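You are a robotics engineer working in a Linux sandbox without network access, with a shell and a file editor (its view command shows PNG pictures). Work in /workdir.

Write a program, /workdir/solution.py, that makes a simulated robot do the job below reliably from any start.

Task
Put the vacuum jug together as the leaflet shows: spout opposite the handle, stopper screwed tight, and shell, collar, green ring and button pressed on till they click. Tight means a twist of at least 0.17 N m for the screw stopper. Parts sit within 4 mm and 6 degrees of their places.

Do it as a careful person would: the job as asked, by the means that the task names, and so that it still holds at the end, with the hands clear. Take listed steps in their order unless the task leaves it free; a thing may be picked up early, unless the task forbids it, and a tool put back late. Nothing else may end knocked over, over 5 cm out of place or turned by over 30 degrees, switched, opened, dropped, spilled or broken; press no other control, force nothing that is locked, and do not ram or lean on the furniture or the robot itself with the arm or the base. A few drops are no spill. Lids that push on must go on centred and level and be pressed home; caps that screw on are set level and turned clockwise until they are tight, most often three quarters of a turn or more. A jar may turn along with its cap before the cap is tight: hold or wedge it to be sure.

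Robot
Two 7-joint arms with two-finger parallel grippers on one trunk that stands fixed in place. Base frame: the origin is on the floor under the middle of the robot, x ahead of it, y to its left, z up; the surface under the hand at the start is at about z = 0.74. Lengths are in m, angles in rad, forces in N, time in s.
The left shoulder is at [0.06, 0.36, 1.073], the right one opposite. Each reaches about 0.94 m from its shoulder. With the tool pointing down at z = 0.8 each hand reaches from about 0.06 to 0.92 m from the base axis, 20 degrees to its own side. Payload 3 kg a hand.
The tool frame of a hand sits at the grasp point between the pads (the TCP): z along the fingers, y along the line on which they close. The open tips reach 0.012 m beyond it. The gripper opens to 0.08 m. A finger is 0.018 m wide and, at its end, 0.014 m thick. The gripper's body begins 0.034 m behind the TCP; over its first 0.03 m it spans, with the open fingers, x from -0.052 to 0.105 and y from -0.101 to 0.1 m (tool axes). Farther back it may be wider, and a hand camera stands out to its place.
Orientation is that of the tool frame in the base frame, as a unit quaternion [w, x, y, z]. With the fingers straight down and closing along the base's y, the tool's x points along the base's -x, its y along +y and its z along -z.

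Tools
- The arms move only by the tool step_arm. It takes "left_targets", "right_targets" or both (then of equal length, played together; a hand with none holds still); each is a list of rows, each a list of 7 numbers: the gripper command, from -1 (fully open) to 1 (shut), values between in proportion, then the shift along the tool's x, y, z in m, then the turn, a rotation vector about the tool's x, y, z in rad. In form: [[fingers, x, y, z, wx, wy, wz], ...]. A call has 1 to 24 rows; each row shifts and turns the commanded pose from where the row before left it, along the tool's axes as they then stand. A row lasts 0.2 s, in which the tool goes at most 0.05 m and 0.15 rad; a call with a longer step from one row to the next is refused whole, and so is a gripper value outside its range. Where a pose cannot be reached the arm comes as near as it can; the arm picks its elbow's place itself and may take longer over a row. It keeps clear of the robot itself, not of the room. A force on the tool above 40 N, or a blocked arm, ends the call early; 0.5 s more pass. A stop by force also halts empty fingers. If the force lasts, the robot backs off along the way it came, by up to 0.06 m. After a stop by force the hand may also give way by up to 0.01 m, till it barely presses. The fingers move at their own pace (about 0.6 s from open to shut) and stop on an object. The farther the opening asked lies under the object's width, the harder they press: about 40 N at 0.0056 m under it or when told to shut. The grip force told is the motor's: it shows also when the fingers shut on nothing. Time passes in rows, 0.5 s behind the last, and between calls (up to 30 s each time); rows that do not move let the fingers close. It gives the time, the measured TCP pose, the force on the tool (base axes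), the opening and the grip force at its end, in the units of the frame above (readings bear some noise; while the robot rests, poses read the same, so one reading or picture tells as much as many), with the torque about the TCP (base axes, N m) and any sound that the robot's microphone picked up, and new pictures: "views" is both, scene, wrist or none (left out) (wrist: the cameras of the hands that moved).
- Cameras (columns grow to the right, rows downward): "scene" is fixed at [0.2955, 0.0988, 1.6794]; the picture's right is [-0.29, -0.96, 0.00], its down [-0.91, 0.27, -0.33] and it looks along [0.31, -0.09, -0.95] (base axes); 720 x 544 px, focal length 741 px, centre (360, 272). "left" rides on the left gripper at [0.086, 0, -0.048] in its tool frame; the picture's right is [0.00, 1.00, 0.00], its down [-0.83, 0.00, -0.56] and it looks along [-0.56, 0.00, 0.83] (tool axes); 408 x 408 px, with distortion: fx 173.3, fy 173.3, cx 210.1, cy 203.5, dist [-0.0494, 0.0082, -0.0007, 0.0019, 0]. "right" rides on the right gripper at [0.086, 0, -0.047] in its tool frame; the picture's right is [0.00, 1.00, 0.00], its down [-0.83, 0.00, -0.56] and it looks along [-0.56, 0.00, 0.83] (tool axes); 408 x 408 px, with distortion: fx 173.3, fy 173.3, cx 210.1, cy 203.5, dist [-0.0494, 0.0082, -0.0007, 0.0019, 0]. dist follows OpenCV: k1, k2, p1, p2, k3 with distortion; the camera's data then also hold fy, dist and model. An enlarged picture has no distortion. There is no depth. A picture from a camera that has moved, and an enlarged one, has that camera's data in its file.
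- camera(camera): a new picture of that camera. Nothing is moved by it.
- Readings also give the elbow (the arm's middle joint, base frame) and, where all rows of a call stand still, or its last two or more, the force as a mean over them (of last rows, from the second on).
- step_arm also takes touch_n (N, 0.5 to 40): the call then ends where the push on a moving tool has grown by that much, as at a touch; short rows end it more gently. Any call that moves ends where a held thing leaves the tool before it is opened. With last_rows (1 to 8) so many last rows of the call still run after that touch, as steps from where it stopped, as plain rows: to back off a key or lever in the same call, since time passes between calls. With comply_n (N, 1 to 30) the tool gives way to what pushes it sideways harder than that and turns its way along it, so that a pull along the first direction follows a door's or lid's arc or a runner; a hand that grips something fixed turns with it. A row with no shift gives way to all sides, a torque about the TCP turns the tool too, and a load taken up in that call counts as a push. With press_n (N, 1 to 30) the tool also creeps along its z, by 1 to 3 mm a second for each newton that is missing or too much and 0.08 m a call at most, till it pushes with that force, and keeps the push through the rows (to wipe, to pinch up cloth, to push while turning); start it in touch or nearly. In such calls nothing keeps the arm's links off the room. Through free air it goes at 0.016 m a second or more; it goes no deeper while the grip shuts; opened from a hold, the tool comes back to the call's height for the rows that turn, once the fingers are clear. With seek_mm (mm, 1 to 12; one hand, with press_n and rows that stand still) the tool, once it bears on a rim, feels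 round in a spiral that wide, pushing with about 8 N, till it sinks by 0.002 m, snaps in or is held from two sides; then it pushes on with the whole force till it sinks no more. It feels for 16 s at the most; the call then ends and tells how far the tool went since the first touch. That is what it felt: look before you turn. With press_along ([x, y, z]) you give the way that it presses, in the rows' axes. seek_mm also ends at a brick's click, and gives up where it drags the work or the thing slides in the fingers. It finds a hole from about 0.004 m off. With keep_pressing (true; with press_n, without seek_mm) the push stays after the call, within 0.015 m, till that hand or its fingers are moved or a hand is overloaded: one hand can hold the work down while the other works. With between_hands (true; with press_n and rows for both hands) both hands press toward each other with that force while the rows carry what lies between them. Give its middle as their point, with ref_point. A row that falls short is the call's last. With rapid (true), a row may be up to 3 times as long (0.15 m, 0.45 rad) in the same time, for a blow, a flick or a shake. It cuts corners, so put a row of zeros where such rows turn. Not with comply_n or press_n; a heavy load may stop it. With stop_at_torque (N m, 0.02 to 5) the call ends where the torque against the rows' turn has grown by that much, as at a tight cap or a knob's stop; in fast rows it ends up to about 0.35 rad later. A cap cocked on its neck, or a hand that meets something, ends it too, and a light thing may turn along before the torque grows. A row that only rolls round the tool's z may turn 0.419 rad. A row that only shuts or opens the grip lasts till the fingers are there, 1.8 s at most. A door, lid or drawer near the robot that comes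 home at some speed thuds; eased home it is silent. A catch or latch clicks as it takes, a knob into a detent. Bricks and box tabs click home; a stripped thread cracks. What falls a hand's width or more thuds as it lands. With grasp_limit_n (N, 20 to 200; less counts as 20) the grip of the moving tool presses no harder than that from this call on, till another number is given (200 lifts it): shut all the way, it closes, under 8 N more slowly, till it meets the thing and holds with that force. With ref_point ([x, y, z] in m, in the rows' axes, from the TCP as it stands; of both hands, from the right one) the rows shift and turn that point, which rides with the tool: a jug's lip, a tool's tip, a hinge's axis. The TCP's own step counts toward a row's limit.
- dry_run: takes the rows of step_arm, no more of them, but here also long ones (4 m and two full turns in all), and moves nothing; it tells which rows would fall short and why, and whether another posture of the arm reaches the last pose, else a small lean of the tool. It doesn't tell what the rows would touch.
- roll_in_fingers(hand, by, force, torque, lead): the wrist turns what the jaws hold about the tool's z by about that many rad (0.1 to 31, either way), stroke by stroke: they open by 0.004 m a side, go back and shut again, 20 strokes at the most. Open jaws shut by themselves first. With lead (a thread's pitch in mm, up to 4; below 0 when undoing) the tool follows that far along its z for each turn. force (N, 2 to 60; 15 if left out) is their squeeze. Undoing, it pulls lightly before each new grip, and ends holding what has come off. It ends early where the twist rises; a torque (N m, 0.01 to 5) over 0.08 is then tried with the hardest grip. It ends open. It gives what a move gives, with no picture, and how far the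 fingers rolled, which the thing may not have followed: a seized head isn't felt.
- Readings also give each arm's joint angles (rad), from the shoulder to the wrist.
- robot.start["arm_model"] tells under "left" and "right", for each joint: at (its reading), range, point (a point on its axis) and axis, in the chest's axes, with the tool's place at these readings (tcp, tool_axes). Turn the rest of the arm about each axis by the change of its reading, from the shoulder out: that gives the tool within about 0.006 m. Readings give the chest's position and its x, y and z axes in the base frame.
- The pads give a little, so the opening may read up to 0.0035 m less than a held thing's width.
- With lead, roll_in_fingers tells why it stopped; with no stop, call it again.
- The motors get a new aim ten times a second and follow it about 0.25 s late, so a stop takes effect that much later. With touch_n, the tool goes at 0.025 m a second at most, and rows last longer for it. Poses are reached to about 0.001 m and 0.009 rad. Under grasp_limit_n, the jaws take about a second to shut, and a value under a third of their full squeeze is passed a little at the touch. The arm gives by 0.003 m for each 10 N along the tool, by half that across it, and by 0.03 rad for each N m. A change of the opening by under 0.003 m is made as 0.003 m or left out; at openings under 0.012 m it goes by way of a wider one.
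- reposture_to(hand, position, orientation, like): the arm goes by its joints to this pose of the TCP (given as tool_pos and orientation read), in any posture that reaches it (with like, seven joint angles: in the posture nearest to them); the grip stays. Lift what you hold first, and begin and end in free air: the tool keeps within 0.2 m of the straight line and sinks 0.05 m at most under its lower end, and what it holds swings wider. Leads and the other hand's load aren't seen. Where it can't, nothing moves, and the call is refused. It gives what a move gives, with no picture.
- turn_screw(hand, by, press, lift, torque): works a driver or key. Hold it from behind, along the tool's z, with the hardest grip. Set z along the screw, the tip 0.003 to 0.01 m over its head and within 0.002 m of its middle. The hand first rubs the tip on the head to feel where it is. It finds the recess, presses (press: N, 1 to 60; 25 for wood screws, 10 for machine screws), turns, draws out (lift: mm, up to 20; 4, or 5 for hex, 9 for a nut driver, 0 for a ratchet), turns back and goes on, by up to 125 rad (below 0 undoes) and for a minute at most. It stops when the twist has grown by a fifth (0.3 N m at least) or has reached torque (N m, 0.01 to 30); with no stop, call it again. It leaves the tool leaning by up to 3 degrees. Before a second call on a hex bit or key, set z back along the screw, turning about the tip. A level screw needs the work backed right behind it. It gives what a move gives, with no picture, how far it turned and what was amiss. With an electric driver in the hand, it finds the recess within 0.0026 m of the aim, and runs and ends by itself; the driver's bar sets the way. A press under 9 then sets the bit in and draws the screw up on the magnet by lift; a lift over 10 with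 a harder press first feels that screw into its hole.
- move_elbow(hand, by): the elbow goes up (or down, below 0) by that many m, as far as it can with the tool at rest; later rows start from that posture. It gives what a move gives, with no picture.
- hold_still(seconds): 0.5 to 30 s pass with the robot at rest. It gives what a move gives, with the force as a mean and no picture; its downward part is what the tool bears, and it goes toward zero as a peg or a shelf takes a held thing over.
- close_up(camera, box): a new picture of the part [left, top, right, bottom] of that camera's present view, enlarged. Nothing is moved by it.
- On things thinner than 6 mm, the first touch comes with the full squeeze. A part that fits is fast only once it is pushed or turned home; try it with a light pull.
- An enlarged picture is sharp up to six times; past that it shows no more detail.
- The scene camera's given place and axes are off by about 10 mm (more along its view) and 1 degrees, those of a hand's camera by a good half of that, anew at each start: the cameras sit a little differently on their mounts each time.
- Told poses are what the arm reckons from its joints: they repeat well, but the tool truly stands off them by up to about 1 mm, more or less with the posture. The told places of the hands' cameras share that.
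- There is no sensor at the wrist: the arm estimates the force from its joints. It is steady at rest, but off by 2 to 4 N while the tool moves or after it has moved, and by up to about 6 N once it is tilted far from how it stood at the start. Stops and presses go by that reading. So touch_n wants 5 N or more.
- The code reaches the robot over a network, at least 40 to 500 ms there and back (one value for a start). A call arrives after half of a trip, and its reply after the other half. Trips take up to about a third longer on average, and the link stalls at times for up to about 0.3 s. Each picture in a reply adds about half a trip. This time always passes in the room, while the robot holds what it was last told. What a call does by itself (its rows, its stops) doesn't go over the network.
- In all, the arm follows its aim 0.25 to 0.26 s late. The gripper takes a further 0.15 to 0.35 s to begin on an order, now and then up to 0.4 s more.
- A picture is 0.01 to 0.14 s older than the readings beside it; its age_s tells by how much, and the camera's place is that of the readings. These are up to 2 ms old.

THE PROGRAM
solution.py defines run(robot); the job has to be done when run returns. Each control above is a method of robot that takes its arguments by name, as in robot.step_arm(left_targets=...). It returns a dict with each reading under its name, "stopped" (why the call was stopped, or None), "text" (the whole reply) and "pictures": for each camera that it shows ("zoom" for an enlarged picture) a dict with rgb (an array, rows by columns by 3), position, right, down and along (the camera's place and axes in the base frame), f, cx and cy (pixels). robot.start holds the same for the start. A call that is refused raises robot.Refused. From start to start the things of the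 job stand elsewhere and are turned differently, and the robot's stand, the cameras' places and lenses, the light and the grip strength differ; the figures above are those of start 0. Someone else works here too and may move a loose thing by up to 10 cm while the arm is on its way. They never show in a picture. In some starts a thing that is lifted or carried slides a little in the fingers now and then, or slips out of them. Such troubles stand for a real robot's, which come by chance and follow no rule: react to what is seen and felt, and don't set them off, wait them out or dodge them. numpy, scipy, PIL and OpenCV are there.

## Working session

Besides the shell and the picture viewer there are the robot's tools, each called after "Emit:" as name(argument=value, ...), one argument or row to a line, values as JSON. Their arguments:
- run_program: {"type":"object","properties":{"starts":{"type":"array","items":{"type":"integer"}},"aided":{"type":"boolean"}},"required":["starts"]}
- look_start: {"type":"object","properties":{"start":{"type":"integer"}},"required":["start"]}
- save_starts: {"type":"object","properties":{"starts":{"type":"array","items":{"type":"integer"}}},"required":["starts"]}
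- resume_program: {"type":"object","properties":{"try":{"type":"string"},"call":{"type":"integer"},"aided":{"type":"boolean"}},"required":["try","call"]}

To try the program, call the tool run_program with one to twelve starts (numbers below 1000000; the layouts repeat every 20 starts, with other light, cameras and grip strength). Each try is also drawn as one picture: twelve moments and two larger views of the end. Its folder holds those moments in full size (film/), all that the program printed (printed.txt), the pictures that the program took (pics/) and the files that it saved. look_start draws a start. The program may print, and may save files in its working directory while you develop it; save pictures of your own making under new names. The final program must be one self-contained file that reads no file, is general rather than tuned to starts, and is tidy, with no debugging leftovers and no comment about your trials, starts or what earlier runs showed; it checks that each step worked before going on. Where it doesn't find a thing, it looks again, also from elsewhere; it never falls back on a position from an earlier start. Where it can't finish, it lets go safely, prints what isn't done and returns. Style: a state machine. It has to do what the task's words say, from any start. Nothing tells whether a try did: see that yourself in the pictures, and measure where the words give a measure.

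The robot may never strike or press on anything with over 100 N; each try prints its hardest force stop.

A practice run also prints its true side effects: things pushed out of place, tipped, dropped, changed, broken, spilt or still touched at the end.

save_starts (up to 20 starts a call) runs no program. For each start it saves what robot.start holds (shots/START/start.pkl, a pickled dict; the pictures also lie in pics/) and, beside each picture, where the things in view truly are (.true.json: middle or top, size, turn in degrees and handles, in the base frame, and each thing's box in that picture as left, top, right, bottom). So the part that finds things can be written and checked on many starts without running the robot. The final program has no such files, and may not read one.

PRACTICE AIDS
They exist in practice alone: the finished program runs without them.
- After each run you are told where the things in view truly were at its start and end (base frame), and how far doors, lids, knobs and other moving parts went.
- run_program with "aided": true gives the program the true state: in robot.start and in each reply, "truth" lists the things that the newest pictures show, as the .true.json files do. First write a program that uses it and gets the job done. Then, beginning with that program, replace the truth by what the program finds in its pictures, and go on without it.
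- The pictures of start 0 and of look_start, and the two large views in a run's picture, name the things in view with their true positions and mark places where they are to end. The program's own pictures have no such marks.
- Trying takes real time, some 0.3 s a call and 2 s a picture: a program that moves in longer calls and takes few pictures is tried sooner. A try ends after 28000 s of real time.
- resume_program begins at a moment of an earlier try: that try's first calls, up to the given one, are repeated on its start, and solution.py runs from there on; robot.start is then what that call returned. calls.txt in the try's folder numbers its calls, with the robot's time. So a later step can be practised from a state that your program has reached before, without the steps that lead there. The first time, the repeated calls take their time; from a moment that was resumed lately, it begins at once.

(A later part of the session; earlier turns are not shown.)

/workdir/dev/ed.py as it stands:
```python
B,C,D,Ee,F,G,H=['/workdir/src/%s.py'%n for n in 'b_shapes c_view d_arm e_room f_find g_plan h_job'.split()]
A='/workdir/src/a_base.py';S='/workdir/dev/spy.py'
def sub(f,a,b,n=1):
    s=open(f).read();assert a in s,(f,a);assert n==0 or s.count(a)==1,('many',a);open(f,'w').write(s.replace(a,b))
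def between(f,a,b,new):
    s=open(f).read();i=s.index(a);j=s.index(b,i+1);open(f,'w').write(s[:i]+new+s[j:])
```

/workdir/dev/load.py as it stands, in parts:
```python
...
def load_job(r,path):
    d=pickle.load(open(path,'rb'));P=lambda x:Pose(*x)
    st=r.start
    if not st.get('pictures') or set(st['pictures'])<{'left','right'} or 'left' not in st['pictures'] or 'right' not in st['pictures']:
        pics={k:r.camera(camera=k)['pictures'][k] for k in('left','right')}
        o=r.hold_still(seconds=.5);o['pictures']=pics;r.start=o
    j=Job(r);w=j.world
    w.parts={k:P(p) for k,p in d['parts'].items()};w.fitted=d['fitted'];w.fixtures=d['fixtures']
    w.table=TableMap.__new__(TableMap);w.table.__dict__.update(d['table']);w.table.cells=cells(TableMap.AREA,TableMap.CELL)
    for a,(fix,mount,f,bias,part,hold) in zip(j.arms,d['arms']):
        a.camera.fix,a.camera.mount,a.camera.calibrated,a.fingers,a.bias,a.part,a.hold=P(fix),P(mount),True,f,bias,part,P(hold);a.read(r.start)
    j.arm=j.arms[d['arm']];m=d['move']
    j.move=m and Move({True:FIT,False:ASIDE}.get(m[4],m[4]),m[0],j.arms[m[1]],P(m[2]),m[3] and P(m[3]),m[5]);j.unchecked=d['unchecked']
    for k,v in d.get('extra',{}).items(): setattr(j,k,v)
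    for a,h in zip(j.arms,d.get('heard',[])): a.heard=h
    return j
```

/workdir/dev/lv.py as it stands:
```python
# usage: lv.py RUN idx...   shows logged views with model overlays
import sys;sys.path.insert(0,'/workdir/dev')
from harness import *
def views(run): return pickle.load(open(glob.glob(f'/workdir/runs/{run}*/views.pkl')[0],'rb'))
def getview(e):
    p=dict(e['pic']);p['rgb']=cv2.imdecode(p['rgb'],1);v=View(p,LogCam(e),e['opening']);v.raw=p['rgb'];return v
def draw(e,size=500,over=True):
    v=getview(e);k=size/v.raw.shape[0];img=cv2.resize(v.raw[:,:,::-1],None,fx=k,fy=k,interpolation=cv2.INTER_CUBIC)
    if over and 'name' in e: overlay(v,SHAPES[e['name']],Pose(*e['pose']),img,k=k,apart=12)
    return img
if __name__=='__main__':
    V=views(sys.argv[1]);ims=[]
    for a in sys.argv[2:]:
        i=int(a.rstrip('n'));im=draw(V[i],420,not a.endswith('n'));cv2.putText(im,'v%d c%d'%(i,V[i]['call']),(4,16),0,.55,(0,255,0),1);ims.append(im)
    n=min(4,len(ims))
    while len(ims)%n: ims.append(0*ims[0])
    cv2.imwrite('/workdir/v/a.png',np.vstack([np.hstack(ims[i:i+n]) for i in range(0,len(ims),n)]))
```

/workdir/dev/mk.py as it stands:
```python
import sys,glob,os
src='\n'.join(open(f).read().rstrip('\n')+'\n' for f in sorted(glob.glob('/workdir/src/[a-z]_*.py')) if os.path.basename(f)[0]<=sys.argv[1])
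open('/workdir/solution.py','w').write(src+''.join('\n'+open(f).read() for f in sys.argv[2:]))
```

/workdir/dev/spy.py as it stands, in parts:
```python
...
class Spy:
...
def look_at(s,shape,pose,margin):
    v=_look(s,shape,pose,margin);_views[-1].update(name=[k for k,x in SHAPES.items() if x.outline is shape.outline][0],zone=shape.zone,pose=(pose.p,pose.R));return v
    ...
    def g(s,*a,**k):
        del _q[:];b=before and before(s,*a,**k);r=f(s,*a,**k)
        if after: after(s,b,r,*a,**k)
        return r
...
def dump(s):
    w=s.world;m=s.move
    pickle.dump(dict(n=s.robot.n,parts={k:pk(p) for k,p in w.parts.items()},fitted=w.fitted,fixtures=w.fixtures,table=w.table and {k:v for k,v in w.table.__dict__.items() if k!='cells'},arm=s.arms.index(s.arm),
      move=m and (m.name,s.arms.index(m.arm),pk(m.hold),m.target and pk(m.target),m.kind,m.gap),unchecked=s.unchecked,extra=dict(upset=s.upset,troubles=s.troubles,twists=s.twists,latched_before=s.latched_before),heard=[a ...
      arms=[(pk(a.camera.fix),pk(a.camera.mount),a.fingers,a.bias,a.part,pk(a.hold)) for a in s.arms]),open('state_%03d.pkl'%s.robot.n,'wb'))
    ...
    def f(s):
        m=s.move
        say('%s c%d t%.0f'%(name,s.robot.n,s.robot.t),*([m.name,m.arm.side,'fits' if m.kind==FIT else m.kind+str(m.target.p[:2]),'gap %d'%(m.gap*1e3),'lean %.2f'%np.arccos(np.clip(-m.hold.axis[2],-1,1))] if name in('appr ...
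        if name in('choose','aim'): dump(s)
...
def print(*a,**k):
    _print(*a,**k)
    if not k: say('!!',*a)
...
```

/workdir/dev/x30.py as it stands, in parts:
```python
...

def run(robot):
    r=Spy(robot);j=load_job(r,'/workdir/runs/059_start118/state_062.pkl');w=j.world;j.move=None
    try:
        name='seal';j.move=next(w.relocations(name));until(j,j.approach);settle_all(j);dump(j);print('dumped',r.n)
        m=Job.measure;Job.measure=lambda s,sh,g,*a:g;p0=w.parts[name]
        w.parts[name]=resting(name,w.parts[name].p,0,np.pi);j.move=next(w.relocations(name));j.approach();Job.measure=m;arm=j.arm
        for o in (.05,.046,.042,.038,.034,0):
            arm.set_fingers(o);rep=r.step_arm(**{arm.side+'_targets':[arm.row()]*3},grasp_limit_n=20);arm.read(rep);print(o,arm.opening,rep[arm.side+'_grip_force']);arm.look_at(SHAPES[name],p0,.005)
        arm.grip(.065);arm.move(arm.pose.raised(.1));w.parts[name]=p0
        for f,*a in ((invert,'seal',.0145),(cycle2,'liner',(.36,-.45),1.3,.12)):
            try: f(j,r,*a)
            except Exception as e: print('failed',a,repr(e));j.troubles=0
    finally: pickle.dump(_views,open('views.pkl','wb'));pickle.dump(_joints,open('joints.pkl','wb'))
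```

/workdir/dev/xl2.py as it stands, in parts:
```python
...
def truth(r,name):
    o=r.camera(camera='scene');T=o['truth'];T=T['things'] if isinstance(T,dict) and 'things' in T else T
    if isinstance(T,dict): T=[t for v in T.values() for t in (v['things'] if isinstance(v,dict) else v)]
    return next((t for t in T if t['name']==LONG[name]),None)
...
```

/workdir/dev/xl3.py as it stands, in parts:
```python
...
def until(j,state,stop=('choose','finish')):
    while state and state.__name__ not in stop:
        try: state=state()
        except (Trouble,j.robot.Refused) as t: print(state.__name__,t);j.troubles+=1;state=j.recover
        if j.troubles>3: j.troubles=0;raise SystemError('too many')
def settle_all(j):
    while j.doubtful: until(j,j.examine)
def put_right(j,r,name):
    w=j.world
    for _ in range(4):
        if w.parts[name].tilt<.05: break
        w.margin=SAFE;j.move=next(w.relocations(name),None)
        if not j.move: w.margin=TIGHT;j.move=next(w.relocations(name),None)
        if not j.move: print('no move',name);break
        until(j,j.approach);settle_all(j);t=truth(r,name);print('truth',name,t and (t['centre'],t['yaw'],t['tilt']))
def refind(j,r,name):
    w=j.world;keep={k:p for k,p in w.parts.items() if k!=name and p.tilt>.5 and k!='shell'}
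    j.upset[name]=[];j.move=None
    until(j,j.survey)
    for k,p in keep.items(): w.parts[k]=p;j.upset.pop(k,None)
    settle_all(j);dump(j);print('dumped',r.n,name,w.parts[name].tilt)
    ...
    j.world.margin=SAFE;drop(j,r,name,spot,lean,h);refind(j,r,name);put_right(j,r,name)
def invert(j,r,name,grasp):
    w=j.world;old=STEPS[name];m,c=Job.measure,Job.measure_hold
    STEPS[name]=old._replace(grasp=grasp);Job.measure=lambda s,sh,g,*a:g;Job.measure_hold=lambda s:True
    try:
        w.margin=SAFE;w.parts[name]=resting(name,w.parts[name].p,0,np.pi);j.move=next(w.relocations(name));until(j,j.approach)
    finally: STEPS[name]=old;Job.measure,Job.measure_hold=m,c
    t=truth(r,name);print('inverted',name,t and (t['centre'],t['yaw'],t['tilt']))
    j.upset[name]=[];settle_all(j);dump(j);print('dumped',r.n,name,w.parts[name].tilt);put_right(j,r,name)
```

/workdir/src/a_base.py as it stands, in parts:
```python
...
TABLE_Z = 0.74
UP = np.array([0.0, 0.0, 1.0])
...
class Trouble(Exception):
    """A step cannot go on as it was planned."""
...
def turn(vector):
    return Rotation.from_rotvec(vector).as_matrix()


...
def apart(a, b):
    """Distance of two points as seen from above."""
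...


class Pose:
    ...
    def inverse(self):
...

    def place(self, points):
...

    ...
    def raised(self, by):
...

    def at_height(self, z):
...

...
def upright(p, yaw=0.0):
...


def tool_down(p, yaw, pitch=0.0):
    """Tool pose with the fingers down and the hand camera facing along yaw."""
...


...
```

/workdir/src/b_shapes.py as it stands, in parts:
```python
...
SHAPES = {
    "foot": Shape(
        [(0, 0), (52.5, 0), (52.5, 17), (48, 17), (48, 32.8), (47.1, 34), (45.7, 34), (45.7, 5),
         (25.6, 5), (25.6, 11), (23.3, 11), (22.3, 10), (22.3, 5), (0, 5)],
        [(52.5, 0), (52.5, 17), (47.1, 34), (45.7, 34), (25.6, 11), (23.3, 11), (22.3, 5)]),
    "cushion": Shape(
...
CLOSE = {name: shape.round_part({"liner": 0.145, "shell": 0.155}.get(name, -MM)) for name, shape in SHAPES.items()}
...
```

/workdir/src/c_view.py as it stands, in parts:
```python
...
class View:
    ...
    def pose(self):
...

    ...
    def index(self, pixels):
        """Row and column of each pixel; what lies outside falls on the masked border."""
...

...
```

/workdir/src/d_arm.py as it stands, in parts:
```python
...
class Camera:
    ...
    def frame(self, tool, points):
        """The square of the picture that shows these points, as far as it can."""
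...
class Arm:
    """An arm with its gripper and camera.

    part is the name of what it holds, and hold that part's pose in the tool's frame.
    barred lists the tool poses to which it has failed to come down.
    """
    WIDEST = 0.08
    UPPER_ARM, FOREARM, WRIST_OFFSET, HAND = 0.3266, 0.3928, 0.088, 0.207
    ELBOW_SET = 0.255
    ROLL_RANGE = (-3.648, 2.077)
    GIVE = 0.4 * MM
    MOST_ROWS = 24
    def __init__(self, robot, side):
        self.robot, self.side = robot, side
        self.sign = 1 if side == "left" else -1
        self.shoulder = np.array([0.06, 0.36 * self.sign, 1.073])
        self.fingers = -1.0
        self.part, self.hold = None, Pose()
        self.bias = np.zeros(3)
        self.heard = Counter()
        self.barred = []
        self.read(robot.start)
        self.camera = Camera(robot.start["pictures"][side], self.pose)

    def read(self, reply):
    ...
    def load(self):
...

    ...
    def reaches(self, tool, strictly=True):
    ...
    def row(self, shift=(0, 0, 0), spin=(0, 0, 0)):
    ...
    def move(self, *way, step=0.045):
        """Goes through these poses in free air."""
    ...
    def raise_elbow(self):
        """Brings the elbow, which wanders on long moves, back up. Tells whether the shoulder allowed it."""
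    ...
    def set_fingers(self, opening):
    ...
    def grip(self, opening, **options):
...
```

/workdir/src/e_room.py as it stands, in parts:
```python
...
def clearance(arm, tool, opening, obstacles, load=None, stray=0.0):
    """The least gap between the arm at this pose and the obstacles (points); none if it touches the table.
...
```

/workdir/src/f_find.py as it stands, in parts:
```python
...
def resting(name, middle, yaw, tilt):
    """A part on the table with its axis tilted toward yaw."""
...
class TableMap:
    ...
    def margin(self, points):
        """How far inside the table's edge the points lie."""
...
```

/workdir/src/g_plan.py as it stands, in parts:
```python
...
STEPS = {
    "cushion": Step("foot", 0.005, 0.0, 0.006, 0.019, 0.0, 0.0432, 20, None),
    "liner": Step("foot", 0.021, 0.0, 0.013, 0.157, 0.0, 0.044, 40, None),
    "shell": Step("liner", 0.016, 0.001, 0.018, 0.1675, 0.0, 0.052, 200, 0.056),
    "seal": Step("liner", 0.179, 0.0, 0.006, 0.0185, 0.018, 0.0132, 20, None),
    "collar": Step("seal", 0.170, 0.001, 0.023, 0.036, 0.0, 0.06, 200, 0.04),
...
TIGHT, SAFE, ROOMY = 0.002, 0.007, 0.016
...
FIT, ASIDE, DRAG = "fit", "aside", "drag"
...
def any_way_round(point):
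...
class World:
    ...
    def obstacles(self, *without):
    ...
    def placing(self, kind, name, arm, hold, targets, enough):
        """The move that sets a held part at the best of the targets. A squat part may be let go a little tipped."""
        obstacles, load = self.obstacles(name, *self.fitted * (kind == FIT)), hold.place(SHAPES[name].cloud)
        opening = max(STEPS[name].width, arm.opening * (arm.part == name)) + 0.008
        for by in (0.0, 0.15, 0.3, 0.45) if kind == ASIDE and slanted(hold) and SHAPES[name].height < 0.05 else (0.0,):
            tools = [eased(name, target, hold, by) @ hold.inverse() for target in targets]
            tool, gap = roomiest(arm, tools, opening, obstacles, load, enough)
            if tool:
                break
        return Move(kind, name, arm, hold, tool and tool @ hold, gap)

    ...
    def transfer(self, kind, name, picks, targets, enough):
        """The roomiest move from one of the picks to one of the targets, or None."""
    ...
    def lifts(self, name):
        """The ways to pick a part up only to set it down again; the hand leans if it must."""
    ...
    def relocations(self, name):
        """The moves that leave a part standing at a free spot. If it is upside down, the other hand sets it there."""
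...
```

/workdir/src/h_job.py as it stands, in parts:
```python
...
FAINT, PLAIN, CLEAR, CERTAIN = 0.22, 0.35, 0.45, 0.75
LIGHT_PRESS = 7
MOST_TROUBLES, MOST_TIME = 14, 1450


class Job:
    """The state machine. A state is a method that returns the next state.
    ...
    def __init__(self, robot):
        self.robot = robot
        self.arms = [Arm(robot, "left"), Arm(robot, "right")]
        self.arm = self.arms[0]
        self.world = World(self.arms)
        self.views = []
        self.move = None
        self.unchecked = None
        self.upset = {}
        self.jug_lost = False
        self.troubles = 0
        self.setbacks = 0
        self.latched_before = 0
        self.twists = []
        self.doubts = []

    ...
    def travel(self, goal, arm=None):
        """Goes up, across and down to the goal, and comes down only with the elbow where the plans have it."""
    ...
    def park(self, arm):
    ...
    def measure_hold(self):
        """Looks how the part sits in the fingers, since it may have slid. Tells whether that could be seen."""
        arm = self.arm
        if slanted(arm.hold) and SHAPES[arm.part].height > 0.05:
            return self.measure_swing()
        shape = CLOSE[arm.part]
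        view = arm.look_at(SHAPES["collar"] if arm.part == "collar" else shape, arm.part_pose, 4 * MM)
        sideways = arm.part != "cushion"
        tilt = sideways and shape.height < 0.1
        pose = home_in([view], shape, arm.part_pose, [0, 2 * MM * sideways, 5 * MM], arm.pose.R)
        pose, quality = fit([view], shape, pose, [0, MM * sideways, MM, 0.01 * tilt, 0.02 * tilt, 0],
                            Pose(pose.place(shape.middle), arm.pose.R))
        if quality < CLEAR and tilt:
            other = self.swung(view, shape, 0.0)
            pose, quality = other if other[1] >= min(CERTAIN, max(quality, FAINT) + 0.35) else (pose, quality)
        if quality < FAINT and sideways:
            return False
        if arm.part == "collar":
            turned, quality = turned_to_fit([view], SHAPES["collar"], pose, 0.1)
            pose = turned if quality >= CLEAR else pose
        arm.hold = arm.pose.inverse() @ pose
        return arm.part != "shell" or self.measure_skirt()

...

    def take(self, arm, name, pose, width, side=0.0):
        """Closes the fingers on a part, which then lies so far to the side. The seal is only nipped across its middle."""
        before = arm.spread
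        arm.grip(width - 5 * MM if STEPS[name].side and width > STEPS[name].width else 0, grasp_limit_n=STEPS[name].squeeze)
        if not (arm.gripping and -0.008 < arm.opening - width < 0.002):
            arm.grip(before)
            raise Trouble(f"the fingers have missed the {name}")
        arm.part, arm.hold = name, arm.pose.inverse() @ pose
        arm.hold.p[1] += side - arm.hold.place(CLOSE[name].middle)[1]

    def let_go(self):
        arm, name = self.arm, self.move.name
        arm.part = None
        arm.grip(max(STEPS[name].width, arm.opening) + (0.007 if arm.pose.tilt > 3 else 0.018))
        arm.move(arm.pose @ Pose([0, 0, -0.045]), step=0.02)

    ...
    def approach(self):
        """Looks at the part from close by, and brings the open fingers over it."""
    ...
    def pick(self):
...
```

Emit:
resume_program(
  try="056_start118",
  call=174,
  aided=true,
)

```text
start 118: the program ran to its end; ended at 625 s after 150 calls; force stops 0; side effects: none; picture: runs/064_start118/film.png
truly, at the start (base frame, m): jug foot middle [0.46, -0.024, 0.757], turned 168.0 degrees; liner cushion middle [0.428, -0.173, 0.748], turned 87.0 degrees; mirrored flask liner middle [0.499, 0.178, 0.822], turned -17.0 degrees; neck seal middle [0.555, -0.284, 0.747], turned 174.0 degrees; tea leaf basket middle [0.361, -0.205, 0.781], turned 11.0 degrees; steel jug shell middle [0.355, 0.203, 0.781], turned 174.0 degrees; spout collar middle [0.535, -0.162, 0.763], turned 125.0 degrees; screw stopper middle [0.299, 0.056, 0.762], turned 26.0 degrees; marker ring middle [0.331, -0.285, 0.745], turned -70.0 degrees; pouring button middle [0.252, -0.238, 0.751], turned -41.0 degrees; oval serving board middle [0.568, -0.56, 0.832], turned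 -90.0 degrees; oval serving board middle [0.626, -0.56, 0.832], turned -90.0 degrees; oval serving board middle [0.684, -0.56, 0.832], turned -90.0 degrees; board holder middle [0.654, -0.56, 0.777], turned -90.0 degrees; oval serving board middle [0.742, -0.56, 0.832], turned -90.0 degrees
truly, at the end (base frame, m): jug foot middle [0.46, -0.024, 0.757], turned 168.0 degrees; liner cushion middle [0.428, -0.173, 0.748], turned 87.0 degrees; mirrored flask liner middle [0.421, -0.302, 0.822], turned -117.0 degrees; neck seal middle [0.471, -0.41, 0.747], turned -146.0 degrees; tea leaf basket middle [0.301, -0.092, 0.758], turned 12.0 degrees; steel jug shell middle [0.355, 0.203, 0.781], turned 174.0 degrees; spout collar middle [0.573, 0.034, 0.763], turned 91.0 degrees; screw stopper middle [0.299, 0.056, 0.762], turned 26.0 degrees; marker ring middle [0.564, -0.253, 0.745], turned 110.0 degrees; pouring button middle [0.62, -0.149, 0.753], turned -157.0 degrees; oval serving board middle [0.569, -0.561, 0.832], turned -90.0 degrees; oval serving board middle [0.626, -0.56, 0.832], turned -90.0 degrees; oval serving board middle [0.684, -0.56, 0.832], turned -90.0 degrees; board holder middle [0.654, -0.56, 0.777], turned -90.0 degrees; oval serving board middle [0.742, -0.56, 0.832], turned -90.0 degrees
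dumped 34
0.05 0.0506 0.0
0.046 0.0464 0.1
0.042 0.0422 0.1
0.038 0.0384 0.1
0.034 0.0346 0.1
0 0.0 19.6
pick the fingers have missed the seal
inverted seal ([0.471, -0.41, 0.747], -146.0, 0)
dumped 129 seal 0.0
failed ['liner', (0.36, -0.45), 1.3, 0.12] AttributeError("'NoneType' object has no attribute 'name'")
```

```bash
cd /workdir; grep -nE "stance|measure|hold|#" runs/064_start118/log.txt | head -20; python3 dev/lv.py 064_start118 7 8 9 10 11 12 13 14
```

```text
2:   measure seal [-0.1 -0.  -0.1] z-0.1 tilt 0.000 q 0.93 0.93 0.72 0.93 0.90 v1
4:   hold [ 0.  -0.7 -2.2] [-13.    9.3   0. ] w12.5 q 0.42 0.40 v2
7:   hold [-0.   0.3  0.6] [-26.3  -0.3   0. ] w12.5 q 0.66 v3
8:      # 20 touch z18.0 F2.6 w12.5
9:      # 21 touch z18.0 F1.8 w12.5
13:   stance seal tilt 0.00 q 0.91 [ 421.8 -325.6  747. ] yaw 0 v6
34:   stance ring tilt 3.14 q 0.79 [ 563.4 -254.1  745.5] yaw 180 v23
36:   stance button tilt 1.00 q 0.81 [ 620.1 -150.5  752.8] yaw -90 v26
38:   stance collar tilt 3.14 q 0.75 [572.   25.  763.5] yaw 91 v29
40:   stance basket tilt 1.46 q 0.78 [301.1 -93.4 758.2] yaw 91 v32
42:   stance seal tilt 0.00 q 0.91 [ 470.7 -410.8  747. ] yaw 0 v35
45:   measure liner [0.6 0.7 0. ] z0.0 tilt 0.000 q 0.92 0.92 0.92 0.92 0.92 v37
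47:   hold [-0.   0.1 -0.1] [-0. -0. -0.] w43.5 q 0.94 v38
50:   hold [-0.  0.  0.] [-0.  0. -0.] w43.5 q 0.93 v39
51:      # 147 touch z156.5 F1.1 w43.5
52:      # 148 touch z156.5 F0.6 w43.5
```

View /workdir/v/a.png

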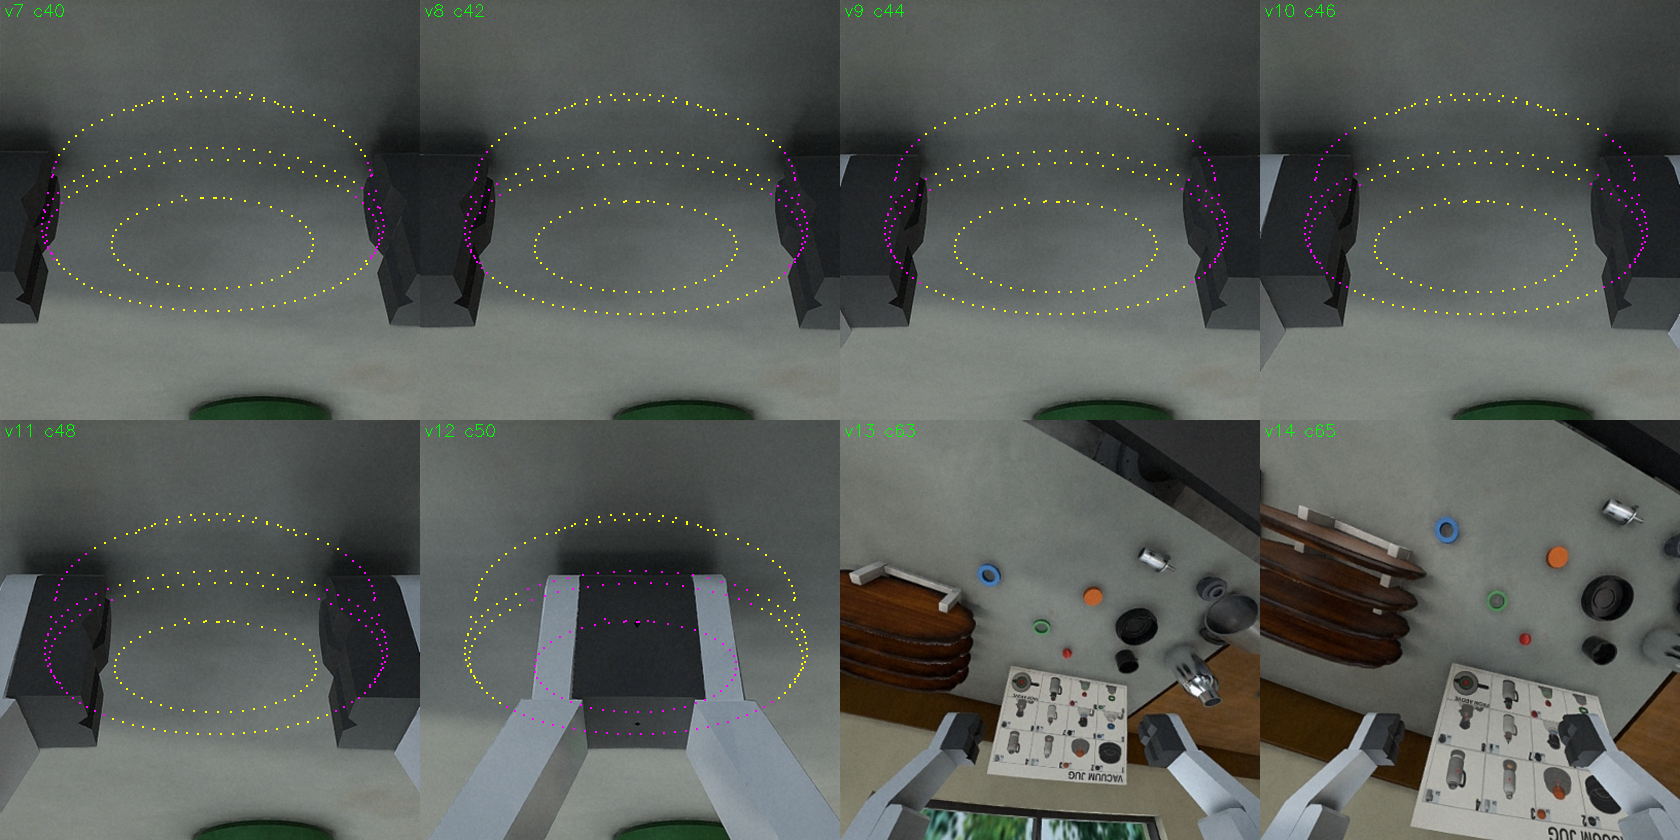

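```bash
cd /workdir; python3 - <<'EOF'
s=open('/workdir/dev/xl3.py').read()
i=s.index('def invert(')
s=s[:i]+'''_m=Job.measure
def pretend(name):
    def measure(s,sh,g,*a):
        if g.tilt<3: return _m(s,sh,g,*a)
        p=_m(s,sh,upright(g.p).at_height(TABLE_Z),*a);return p and Pose(p.at_height(g.p[2]).p,g.R)
    Job.measure=measure
def goto_inverted(j,r,name):
    w=j.world;pretend(name)
    try:
        for _ in range(3):
            t=truth(r,name)
            if t is None: j.park(j.arms[0]);j.park(j.arms[1]);t=truth(r,name)
            w.margin=SAFE;w.parts[name]=resting(name,np.array(t['centre']),0,np.pi);j.move=next(w.relocations(name))
            try: j.approach();return
            except Trouble as e: print(e);j.park(j.arm)
    finally: Job.measure=_m
def invert(j,r,name,grasp):
    w=j.world;old=STEPS[name];c=Job.measure_hold
    goto_inverted(j,r,name)
    STEPS[name]=old._replace(grasp=grasp);Job.measure_hold=lambda s:True
    try: until(j,j.pick)
    finally: STEPS[name]=old;Job.measure_hold=c
    t=truth(r,name);print('inverted',name,t and (t['centre'],t['yaw'],t['tilt']))
    j.upset[name]=[];settle_all(j);dump(j);print('dumped',r.n,name,w.parts[name].tilt);put_right(j,r,name)
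'''
open('/workdir/dev/xl3.py','w').write(s)
open('/workdir/dev/x30.py','w').write('''
def run(robot):
    r=Spy(robot);j=load_job(r,'/workdir/runs/059_start118/state_062.pkl');w=j.world;j.move=None
    try:
        name='seal';j.move=next(w.relocations(name));until(j,j.approach);j.upset={}
        goto_inverted(j,r,name);arm=j.arm;p0=upright(w.parts[name].p).at_height(TABLE_Z)
        for o in (.05,.046,.042,.038,.034,0):
            arm.set_fingers(o);rep=r.step_arm(**{arm.side+'_targets':[arm.row()]*3},grasp_limit_n=20);arm.read(rep);print(o,arm.opening,rep[arm.side+'_grip_force'],len(_views));arm.look_at(SHAPES[name],p0,.008)
        arm.grip(.065);arm.move(arm.pose.raised(.1));w.parts[name]=p0
        for f,*a in ((invert,'seal',.0145),):
            try: f(j,r,*a)
            except Exception as e: print('failed',a,repr(e));j.troubles=0
    finally: pickle.dump(_views,open('views.pkl','wb'));pickle.dump(_joints,open('joints.pkl','wb'))
''')
EOF
python3 dev/mk.py h dev/spy.py dev/load.py dev/xl2.py dev/xl3.py dev/x30.py
```

```text
(no output)
```

Emit:
resume_program(
  try="056_start118",
  call=174,
  aided=true,
)

```text
start 118: the program ran to its end; ended at 578 s after 131 calls; force stops 0; side effects: none; picture: runs/065_start118/film.png
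truly, at the start (base frame, m): jug foot middle [0.46, -0.024, 0.757], turned 168.0 degrees; liner cushion middle [0.428, -0.173, 0.748], turned 87.0 degrees; mirrored flask liner middle [0.499, 0.178, 0.822], turned -17.0 degrees; neck seal middle [0.555, -0.284, 0.747], turned 174.0 degrees; tea leaf basket middle [0.361, -0.205, 0.781], turned 11.0 degrees; steel jug shell middle [0.355, 0.203, 0.781], turned 174.0 degrees; spout collar middle [0.535, -0.162, 0.763], turned 125.0 degrees; screw stopper middle [0.299, 0.056, 0.762], turned 26.0 degrees; marker ring middle [0.331, -0.285, 0.745], turned -70.0 degrees; pouring button middle [0.252, -0.238, 0.751], turned -41.0 degrees; oval serving board middle [0.568, -0.56, 0.832], turned -90.0 degrees; oval serving board middle [0.626, -0.56, 0.832], turned -90.0 degrees; oval serving board middle [0.684, -0.56, 0.832], turned -90.0 degrees; board holder middle [0.654, -0.56, 0.777], turned -90.0 degrees; oval serving board middle [0.742, -0.56, 0.832], turned -90.0 degrees
truly, at the end (base frame, m): jug foot middle [0.46, -0.024, 0.757], turned 168.0 degrees; liner cushion middle [0.428, -0.173, 0.748], turned 87.0 degrees; mirrored flask liner middle [0.499, 0.178, 0.822], turned -17.0 degrees; neck seal middle [0.483, -0.205, 0.747], turned -105.0 degrees; tea leaf basket middle [0.301, -0.092, 0.758], turned 12.0 degrees; steel jug shell middle [0.355, 0.203, 0.781], turned 174.0 degrees; spout collar middle [0.573, 0.034, 0.763], turned 91.0 degrees; screw stopper middle [0.299, 0.056, 0.762], turned 26.0 degrees; marker ring middle [0.564, -0.253, 0.745], turned 110.0 degrees; pouring button middle [0.62, -0.149, 0.753], turned -157.0 degrees; jug leaflet middle [0.821, -0.071, 0.873], turned -82.0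 degrees; oval serving board middle [0.569, -0.561, 0.832], turned -90.0 degrees; oval serving board middle [0.626, -0.56, 0.832], turned -90.0 degrees; board holder middle [0.654, -0.56, 0.777], turned -90.0 degrees; oval serving board middle [0.684, -0.56, 0.832], turned -90.0 degrees; oval serving board middle [0.742, -0.56, 0.832], turned -90.0 degrees
the seal is no longer where it was
0.05 0.0502 0.1 9
0.046 0.0458 0.7 10
0.042 0.0422 0.4 11
0.038 0.0381 2.7 12
0.034 0.0339 4.9 13
0 0.0266 16.7 14
hand_over the seal has left the fingers
inverted seal ([0.483, -0.205, 0.747], -105.0, 0)
dumped 131 seal 0.0
```

```bash
cd /workdir; grep -nvE "touch" runs/065_start118/log.txt | sed -n 12,50p | cut -c1-200; python3 dev/lv.py 065_start118 9 10 11 12 13 14
```

```text
14:!! the seal is no longer where it was
15:approach c34 t381 seal right aside[ 0.42 -0.33] gap 17 lean 3.14
16:   measure seal [-0.5 -0.9  0.6] z0.6 tilt 0.000 q 0.97 0.97 0.69 0.97 0.88 v8
17:   descend 35.0 short -0.4 F0.6
18:!! 0.05 0.0502 0.1 9
19:!! 0.046 0.0458 0.7 10
20:!! 0.042 0.0422 0.4 11
21:      # 48 ['stopped in row 2 (right hand): the held thing left the tool'] z14.7 F2.1 w38.1
22:!! 0.038 0.0381 2.7 12
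23:      # 50 ['stopped in row 2 (right hand): the held thing left the tool'] z15.0 F1.3 w33.9
24:!! 0.034 0.0339 4.9 13
25:!! 0 0.0266 16.7 14
26:approach c56 t410 seal right aside[ 0.42 -0.33] gap 17 lean 3.14
27:   measure seal [-1.  -0.9  0.4] z0.4 tilt 0.000 q 0.96 0.96 0.81 0.96 0.87 v16
28:   descend 34.4 short 0.3 F1.8
29:carry c65 t424
30:hand_over c65 t424
31:!! hand_over the seal has left the fingers
32:recover c68 t430
33:      # 70 ['heard: thud'] z491.2 F1.3 w50.6
34:survey c70 t433
35:      # 71 ['heard: thud'] z361.2 F0.4 w80.0
36:locate c92 t466
37:    foot[459 -24] seal[ 482 -207] ring[ 563 -255] butt[ 618 -154] cush[ 427 -175] shel[332 205]/ line[497 178] coll[571  25] stop[298  56] bask[300 -94]/
38:!! inverted seal ([0.483, -0.205, 0.747], -105.0, 0)
39:examine c93 t466
40:   stance ring tilt 3.14 q 0.78 [ 563.6 -254.1  745.5] yaw 180 v27
41:examine c102 t514
42:   stance button tilt 1.00 q 0.81 [ 619.9 -150.4  752.8] yaw -90 v30
43:examine c108 t526
44:   stance collar tilt 3.14 q 0.74 [571.8  24.7 763.5] yaw 91 v33
45:examine c118 t547
46:   stance basket tilt 1.46 q 0.80 [301.3 -93.5 758.2] yaw 91 v36
47:examine c125 t566
48:   stance seal tilt 0.00 q 0.92 [ 482.9 -206.3  747. ] yaw 0 v39
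49:!! dumped 131 seal 0.0
```

View /workdir/v/a.png

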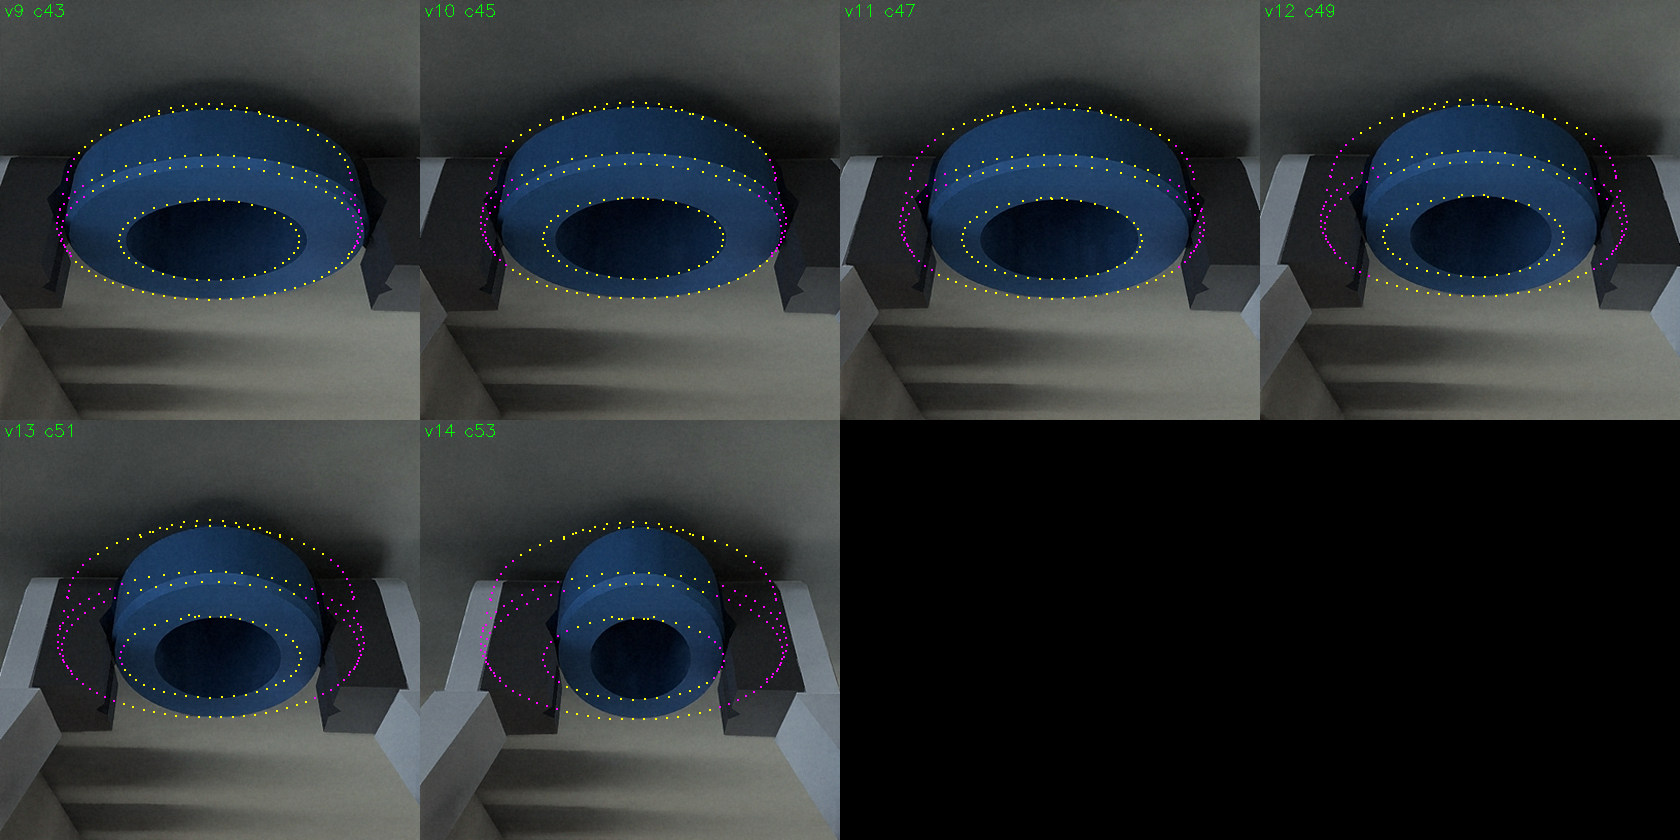

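```bash
cd /workdir; cat > dev/e65.py <<'EOF'
from ed import *
between(H,'    def take(self','    def let_go','''    def take(self, arm, name, pose, width, side=0.0):
        """Closes the fingers on a part, whose middle then lies so far to the side."""
        before, nip = arm.spread, SEAL_NIP * (name == "seal" and width > SEAL_NIP)
        arm.grip(nip, grasp_limit_n=STEPS[name].squeeze)
        if not (arm.gripping and -0.008 < arm.opening - (nip or width) < 0.002):
            arm.grip(before)
            raise Trouble(f"the fingers have missed the {name}")
        arm.part, arm.width, arm.hold = name, width, arm.pose.inverse() @ pose
        arm.hold.p[1] += side - arm.hold.place(CLOSE[name].middle)[1]

''')
sub(H,'''        arm, name = self.arm, self.move.name
        arm.part = None
        arm.grip(max(STEPS[name].width, arm.opening) + (''','''        arm = self.arm
        arm.part = None
        arm.grip(arm.width + (''')
sub(H,'LIGHT_PRESS = 7\n','LIGHT_PRESS = 7\nSEAL_NIP = 0.035\n')
sub(H,'''        """Looks how the part sits in the fingers, since it may have slid. Tells whether that could be seen."""
        arm = self.arm
''','''        """Looks how the part sits in the fingers, since it may have slid. Tells whether that could be seen.

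        The seal is out of shape while it is nipped across its middle; only the grip's force tells of it then.
        """
        arm = self.arm
        if arm.part == "seal" and arm.width > SEAL_NIP:
            return True
''')
sub(G,'opening = max(STEPS[name].width, arm.opening * (arm.part == name)) + 0.008','opening = (arm.width if arm.part == name else STEPS[name].width) + 0.008')
sub(D,'self.part, self.hold = None, Pose()','self.part, self.width, self.hold = None, 0.0, Pose()')
sub(D,"part is the name of what it holds, and hold that part's pose in the tool's frame.","part is the name of what it holds, width that part's width there, and hold its pose in the tool's frame.")
sub('/workdir/dev/load.py',"a.read(r.start)","a.read(r.start);a.width=STEPS[part].width if part else 0.")
EOF
cd dev; python3 e65.py; cd ..
cat > dev/x30.py <<'EOF'

def shift(j,r,name,spot):
    w=j.world;w.margin=SAFE
    for _ in range(2):
        if apart(w.parts[name].p,spot)<.02: break
        j.move=w.transfer(ASIDE,name,w.lifts(name),any_way_round(np.r_[spot,TABLE_Z]),ROOMY)
        until(j,j.approach);j.upset={}
def run(robot):
    r=Spy(robot);j=load_job(r,'/workdir/runs/059_start118/state_062.pkl');w=j.world;j.move=None
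    try:
        for f,*a in ((shift,'seal',(.42,-.33)),(invert,'seal',.0145),(shift,'stopper',(.3,-.24)),(cycle,'stopper',(.3,-.45),1.4,.11),(shift,'liner',(.3,-.55)),(cycle,'liner',(.3,-.55),1.3,.12)):
            try: f(j,r,*a)
            except Exception as e: print('failed',a,repr(e));j.troubles=0
    finally: pickle.dump(_views,open('views.pkl','wb'));pickle.dump(_joints,open('joints.pkl','wb'))
EOF
python3 dev/mk.py h dev/spy.py dev/load.py dev/xl2.py dev/xl3.py dev/x30.py
```

```text
(no output)
```

Emit:
resume_program(
  try="056_start118",
  call=174,
  aided=true,
)

```text
start 118: the program ran to its end; ended at 537 s after 106 calls; force stops 0; side effects: none; picture: runs/066_start118/film.png
truly, at the start (base frame, m): jug foot middle [0.46, -0.024, 0.757], turned 168.0 degrees; liner cushion middle [0.428, -0.173, 0.748], turned 87.0 degrees; mirrored flask liner middle [0.499, 0.178, 0.822], turned -17.0 degrees; neck seal middle [0.555, -0.284, 0.747], turned 174.0 degrees; tea leaf basket middle [0.361, -0.205, 0.781], turned 11.0 degrees; steel jug shell middle [0.355, 0.203, 0.781], turned 174.0 degrees; spout collar middle [0.535, -0.162, 0.763], turned 125.0 degrees; screw stopper middle [0.299, 0.056, 0.762], turned 26.0 degrees; marker ring middle [0.331, -0.285, 0.745], turned -70.0 degrees; pouring button middle [0.252, -0.238, 0.751], turned -41.0 degrees; oval serving board middle [0.568, -0.56, 0.832], turned -90.0 degrees; oval serving board middle [0.626, -0.56, 0.832], turned -90.0 degrees; oval serving board middle [0.684, -0.56, 0.832], turned -90.0 degrees; board holder middle [0.654, -0.56, 0.777], turned -90.0 degrees; oval serving board middle [0.742, -0.56, 0.832], turned -90.0 degrees
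truly, at the end (base frame, m): jug foot middle [0.46, -0.024, 0.757], turned 168.0 degrees; mirrored flask liner middle [0.499, 0.178, 0.822], turned -17.0 degrees; neck seal middle [0.424, -0.327, 0.747], turned -160.0 degrees; tea leaf basket middle [0.301, -0.092, 0.758], turned 12.0 degrees; steel jug shell middle [0.355, 0.203, 0.781], turned 174.0 degrees; spout collar middle [0.573, 0.034, 0.763], turned 91.0 degrees; marker ring middle [0.564, -0.253, 0.745], turned 110.0 degrees; pouring button middle [0.62, -0.149, 0.753], turned -157.0 degrees; oval serving board middle [0.569, -0.561, 0.832], turned -90.0 degrees; oval serving board middle [0.626, -0.56, 0.832], turned -90.0 degrees; board holder middle [0.654, -0.56, 0.777], turned -90.0 degrees; oval serving board middle [0.684, -0.56, 0.832], turned -90.0 degrees; oval serving board middle [0.742, -0.56, 0.832], turned -90.0 degrees
the seal is no longer where it was
inverted seal ([0.424, -0.327, 0.747], -22.0, 180)
dumped 76 seal 3.141592653589793
truth seal ([0.424, -0.327, 0.747], -160.0, 0)
failed ['stopper', (0.3, -0.24)] AttributeError("'NoneType' object has no attribute 'name'")
failed ['stopper', (0.3, -0.45), 1.4, 0.11] AttributeError("'NoneType' object has no attribute 'name'")
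failed ['liner', (0.3, -0.55)] AttributeError("'NoneType' object has no attribute 'name'")
failed ['liner', (0.3, -0.55), 1.3, 0.12] AttributeError("'NoneType' object has no attribute 'name'")
```

```bash
cd /workdir; cat > dev/x31.py <<'EOF'

def tip(j,r,name,lean,h):
    w=j.world
    for _ in range(3):
        w.margin=SAFE;j.move=next(w.relocations(name))
        try: j.approach();j.pick();break
        except Trouble as e: print(e);until(j,j.recover);settle_all(j)
    arm=j.arm;obs=w.obstacles();best=None;tree=cKDTree(obs[:,:2])
    for x in np.arange(.3,.62,.04):
        for y in np.arange(-.5,.3,.04):
            spot=np.array([x,y,TABLE_Z]);free=min(tree.query(spot[:2]+[0,-arm.sign*.03])[0],w.table.margin(spot))
            hi=tool_down(spot+.36*UP,-arm.sign*np.pi/2);tool=Pose(spot+h*UP,turn([-arm.sign*lean,0,0])@hi.R)
            if y*arm.sign<.15 and arm.reaches(hi) and (best is None or free>best[0]) and all(clearance(arm,tool.raised(z),.08,obs)>.02 for z in (0,.05,.1)): best=free,hi,tool
    _,hi,tool=best
    j.travel(hi);arm.move(Pose(hi.p,tool.R));arm.move(tool)
    arm.part=None;arm.grip(.08);arm.move(Pose(hi.p,tool.R));arm.move(hi);arm.raise_elbow();j.park(arm)
    r.hold_still(seconds=3);t=truth(r,name);print('tipped',name,r.n,lean,h,tool.p,t and {k:t[k] for k in('centre','yaw','tilt')})
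    refind(j,r,name);put_right(j,r,name)
def run(robot):
    r=Spy(robot);j=Job(r);w=j.world
    try:
        until(j,j.survey);dump(j)
        for f,*a in ((tip,'liner',1.25,.12),(tip,'stopper',1.45,.1),(tip,'collar',1.45,.1),(tip,'cushion',1.5,.1),(tip,'ring',1.5,.1)):
            try: f(j,r,*a)
            except Exception as e: print('failed',a,repr(e));j.troubles=0;until(j,j.recover)
        j.troubles=0;j.run()
    finally: pickle.dump(_views,open('views.pkl','wb'));pickle.dump(_joints,open('joints.pkl','wb'))
EOF
python3 dev/mk.py h dev/spy.py dev/load.py dev/xl2.py dev/xl3.py dev/x31.py
```

```text
(no output)
```

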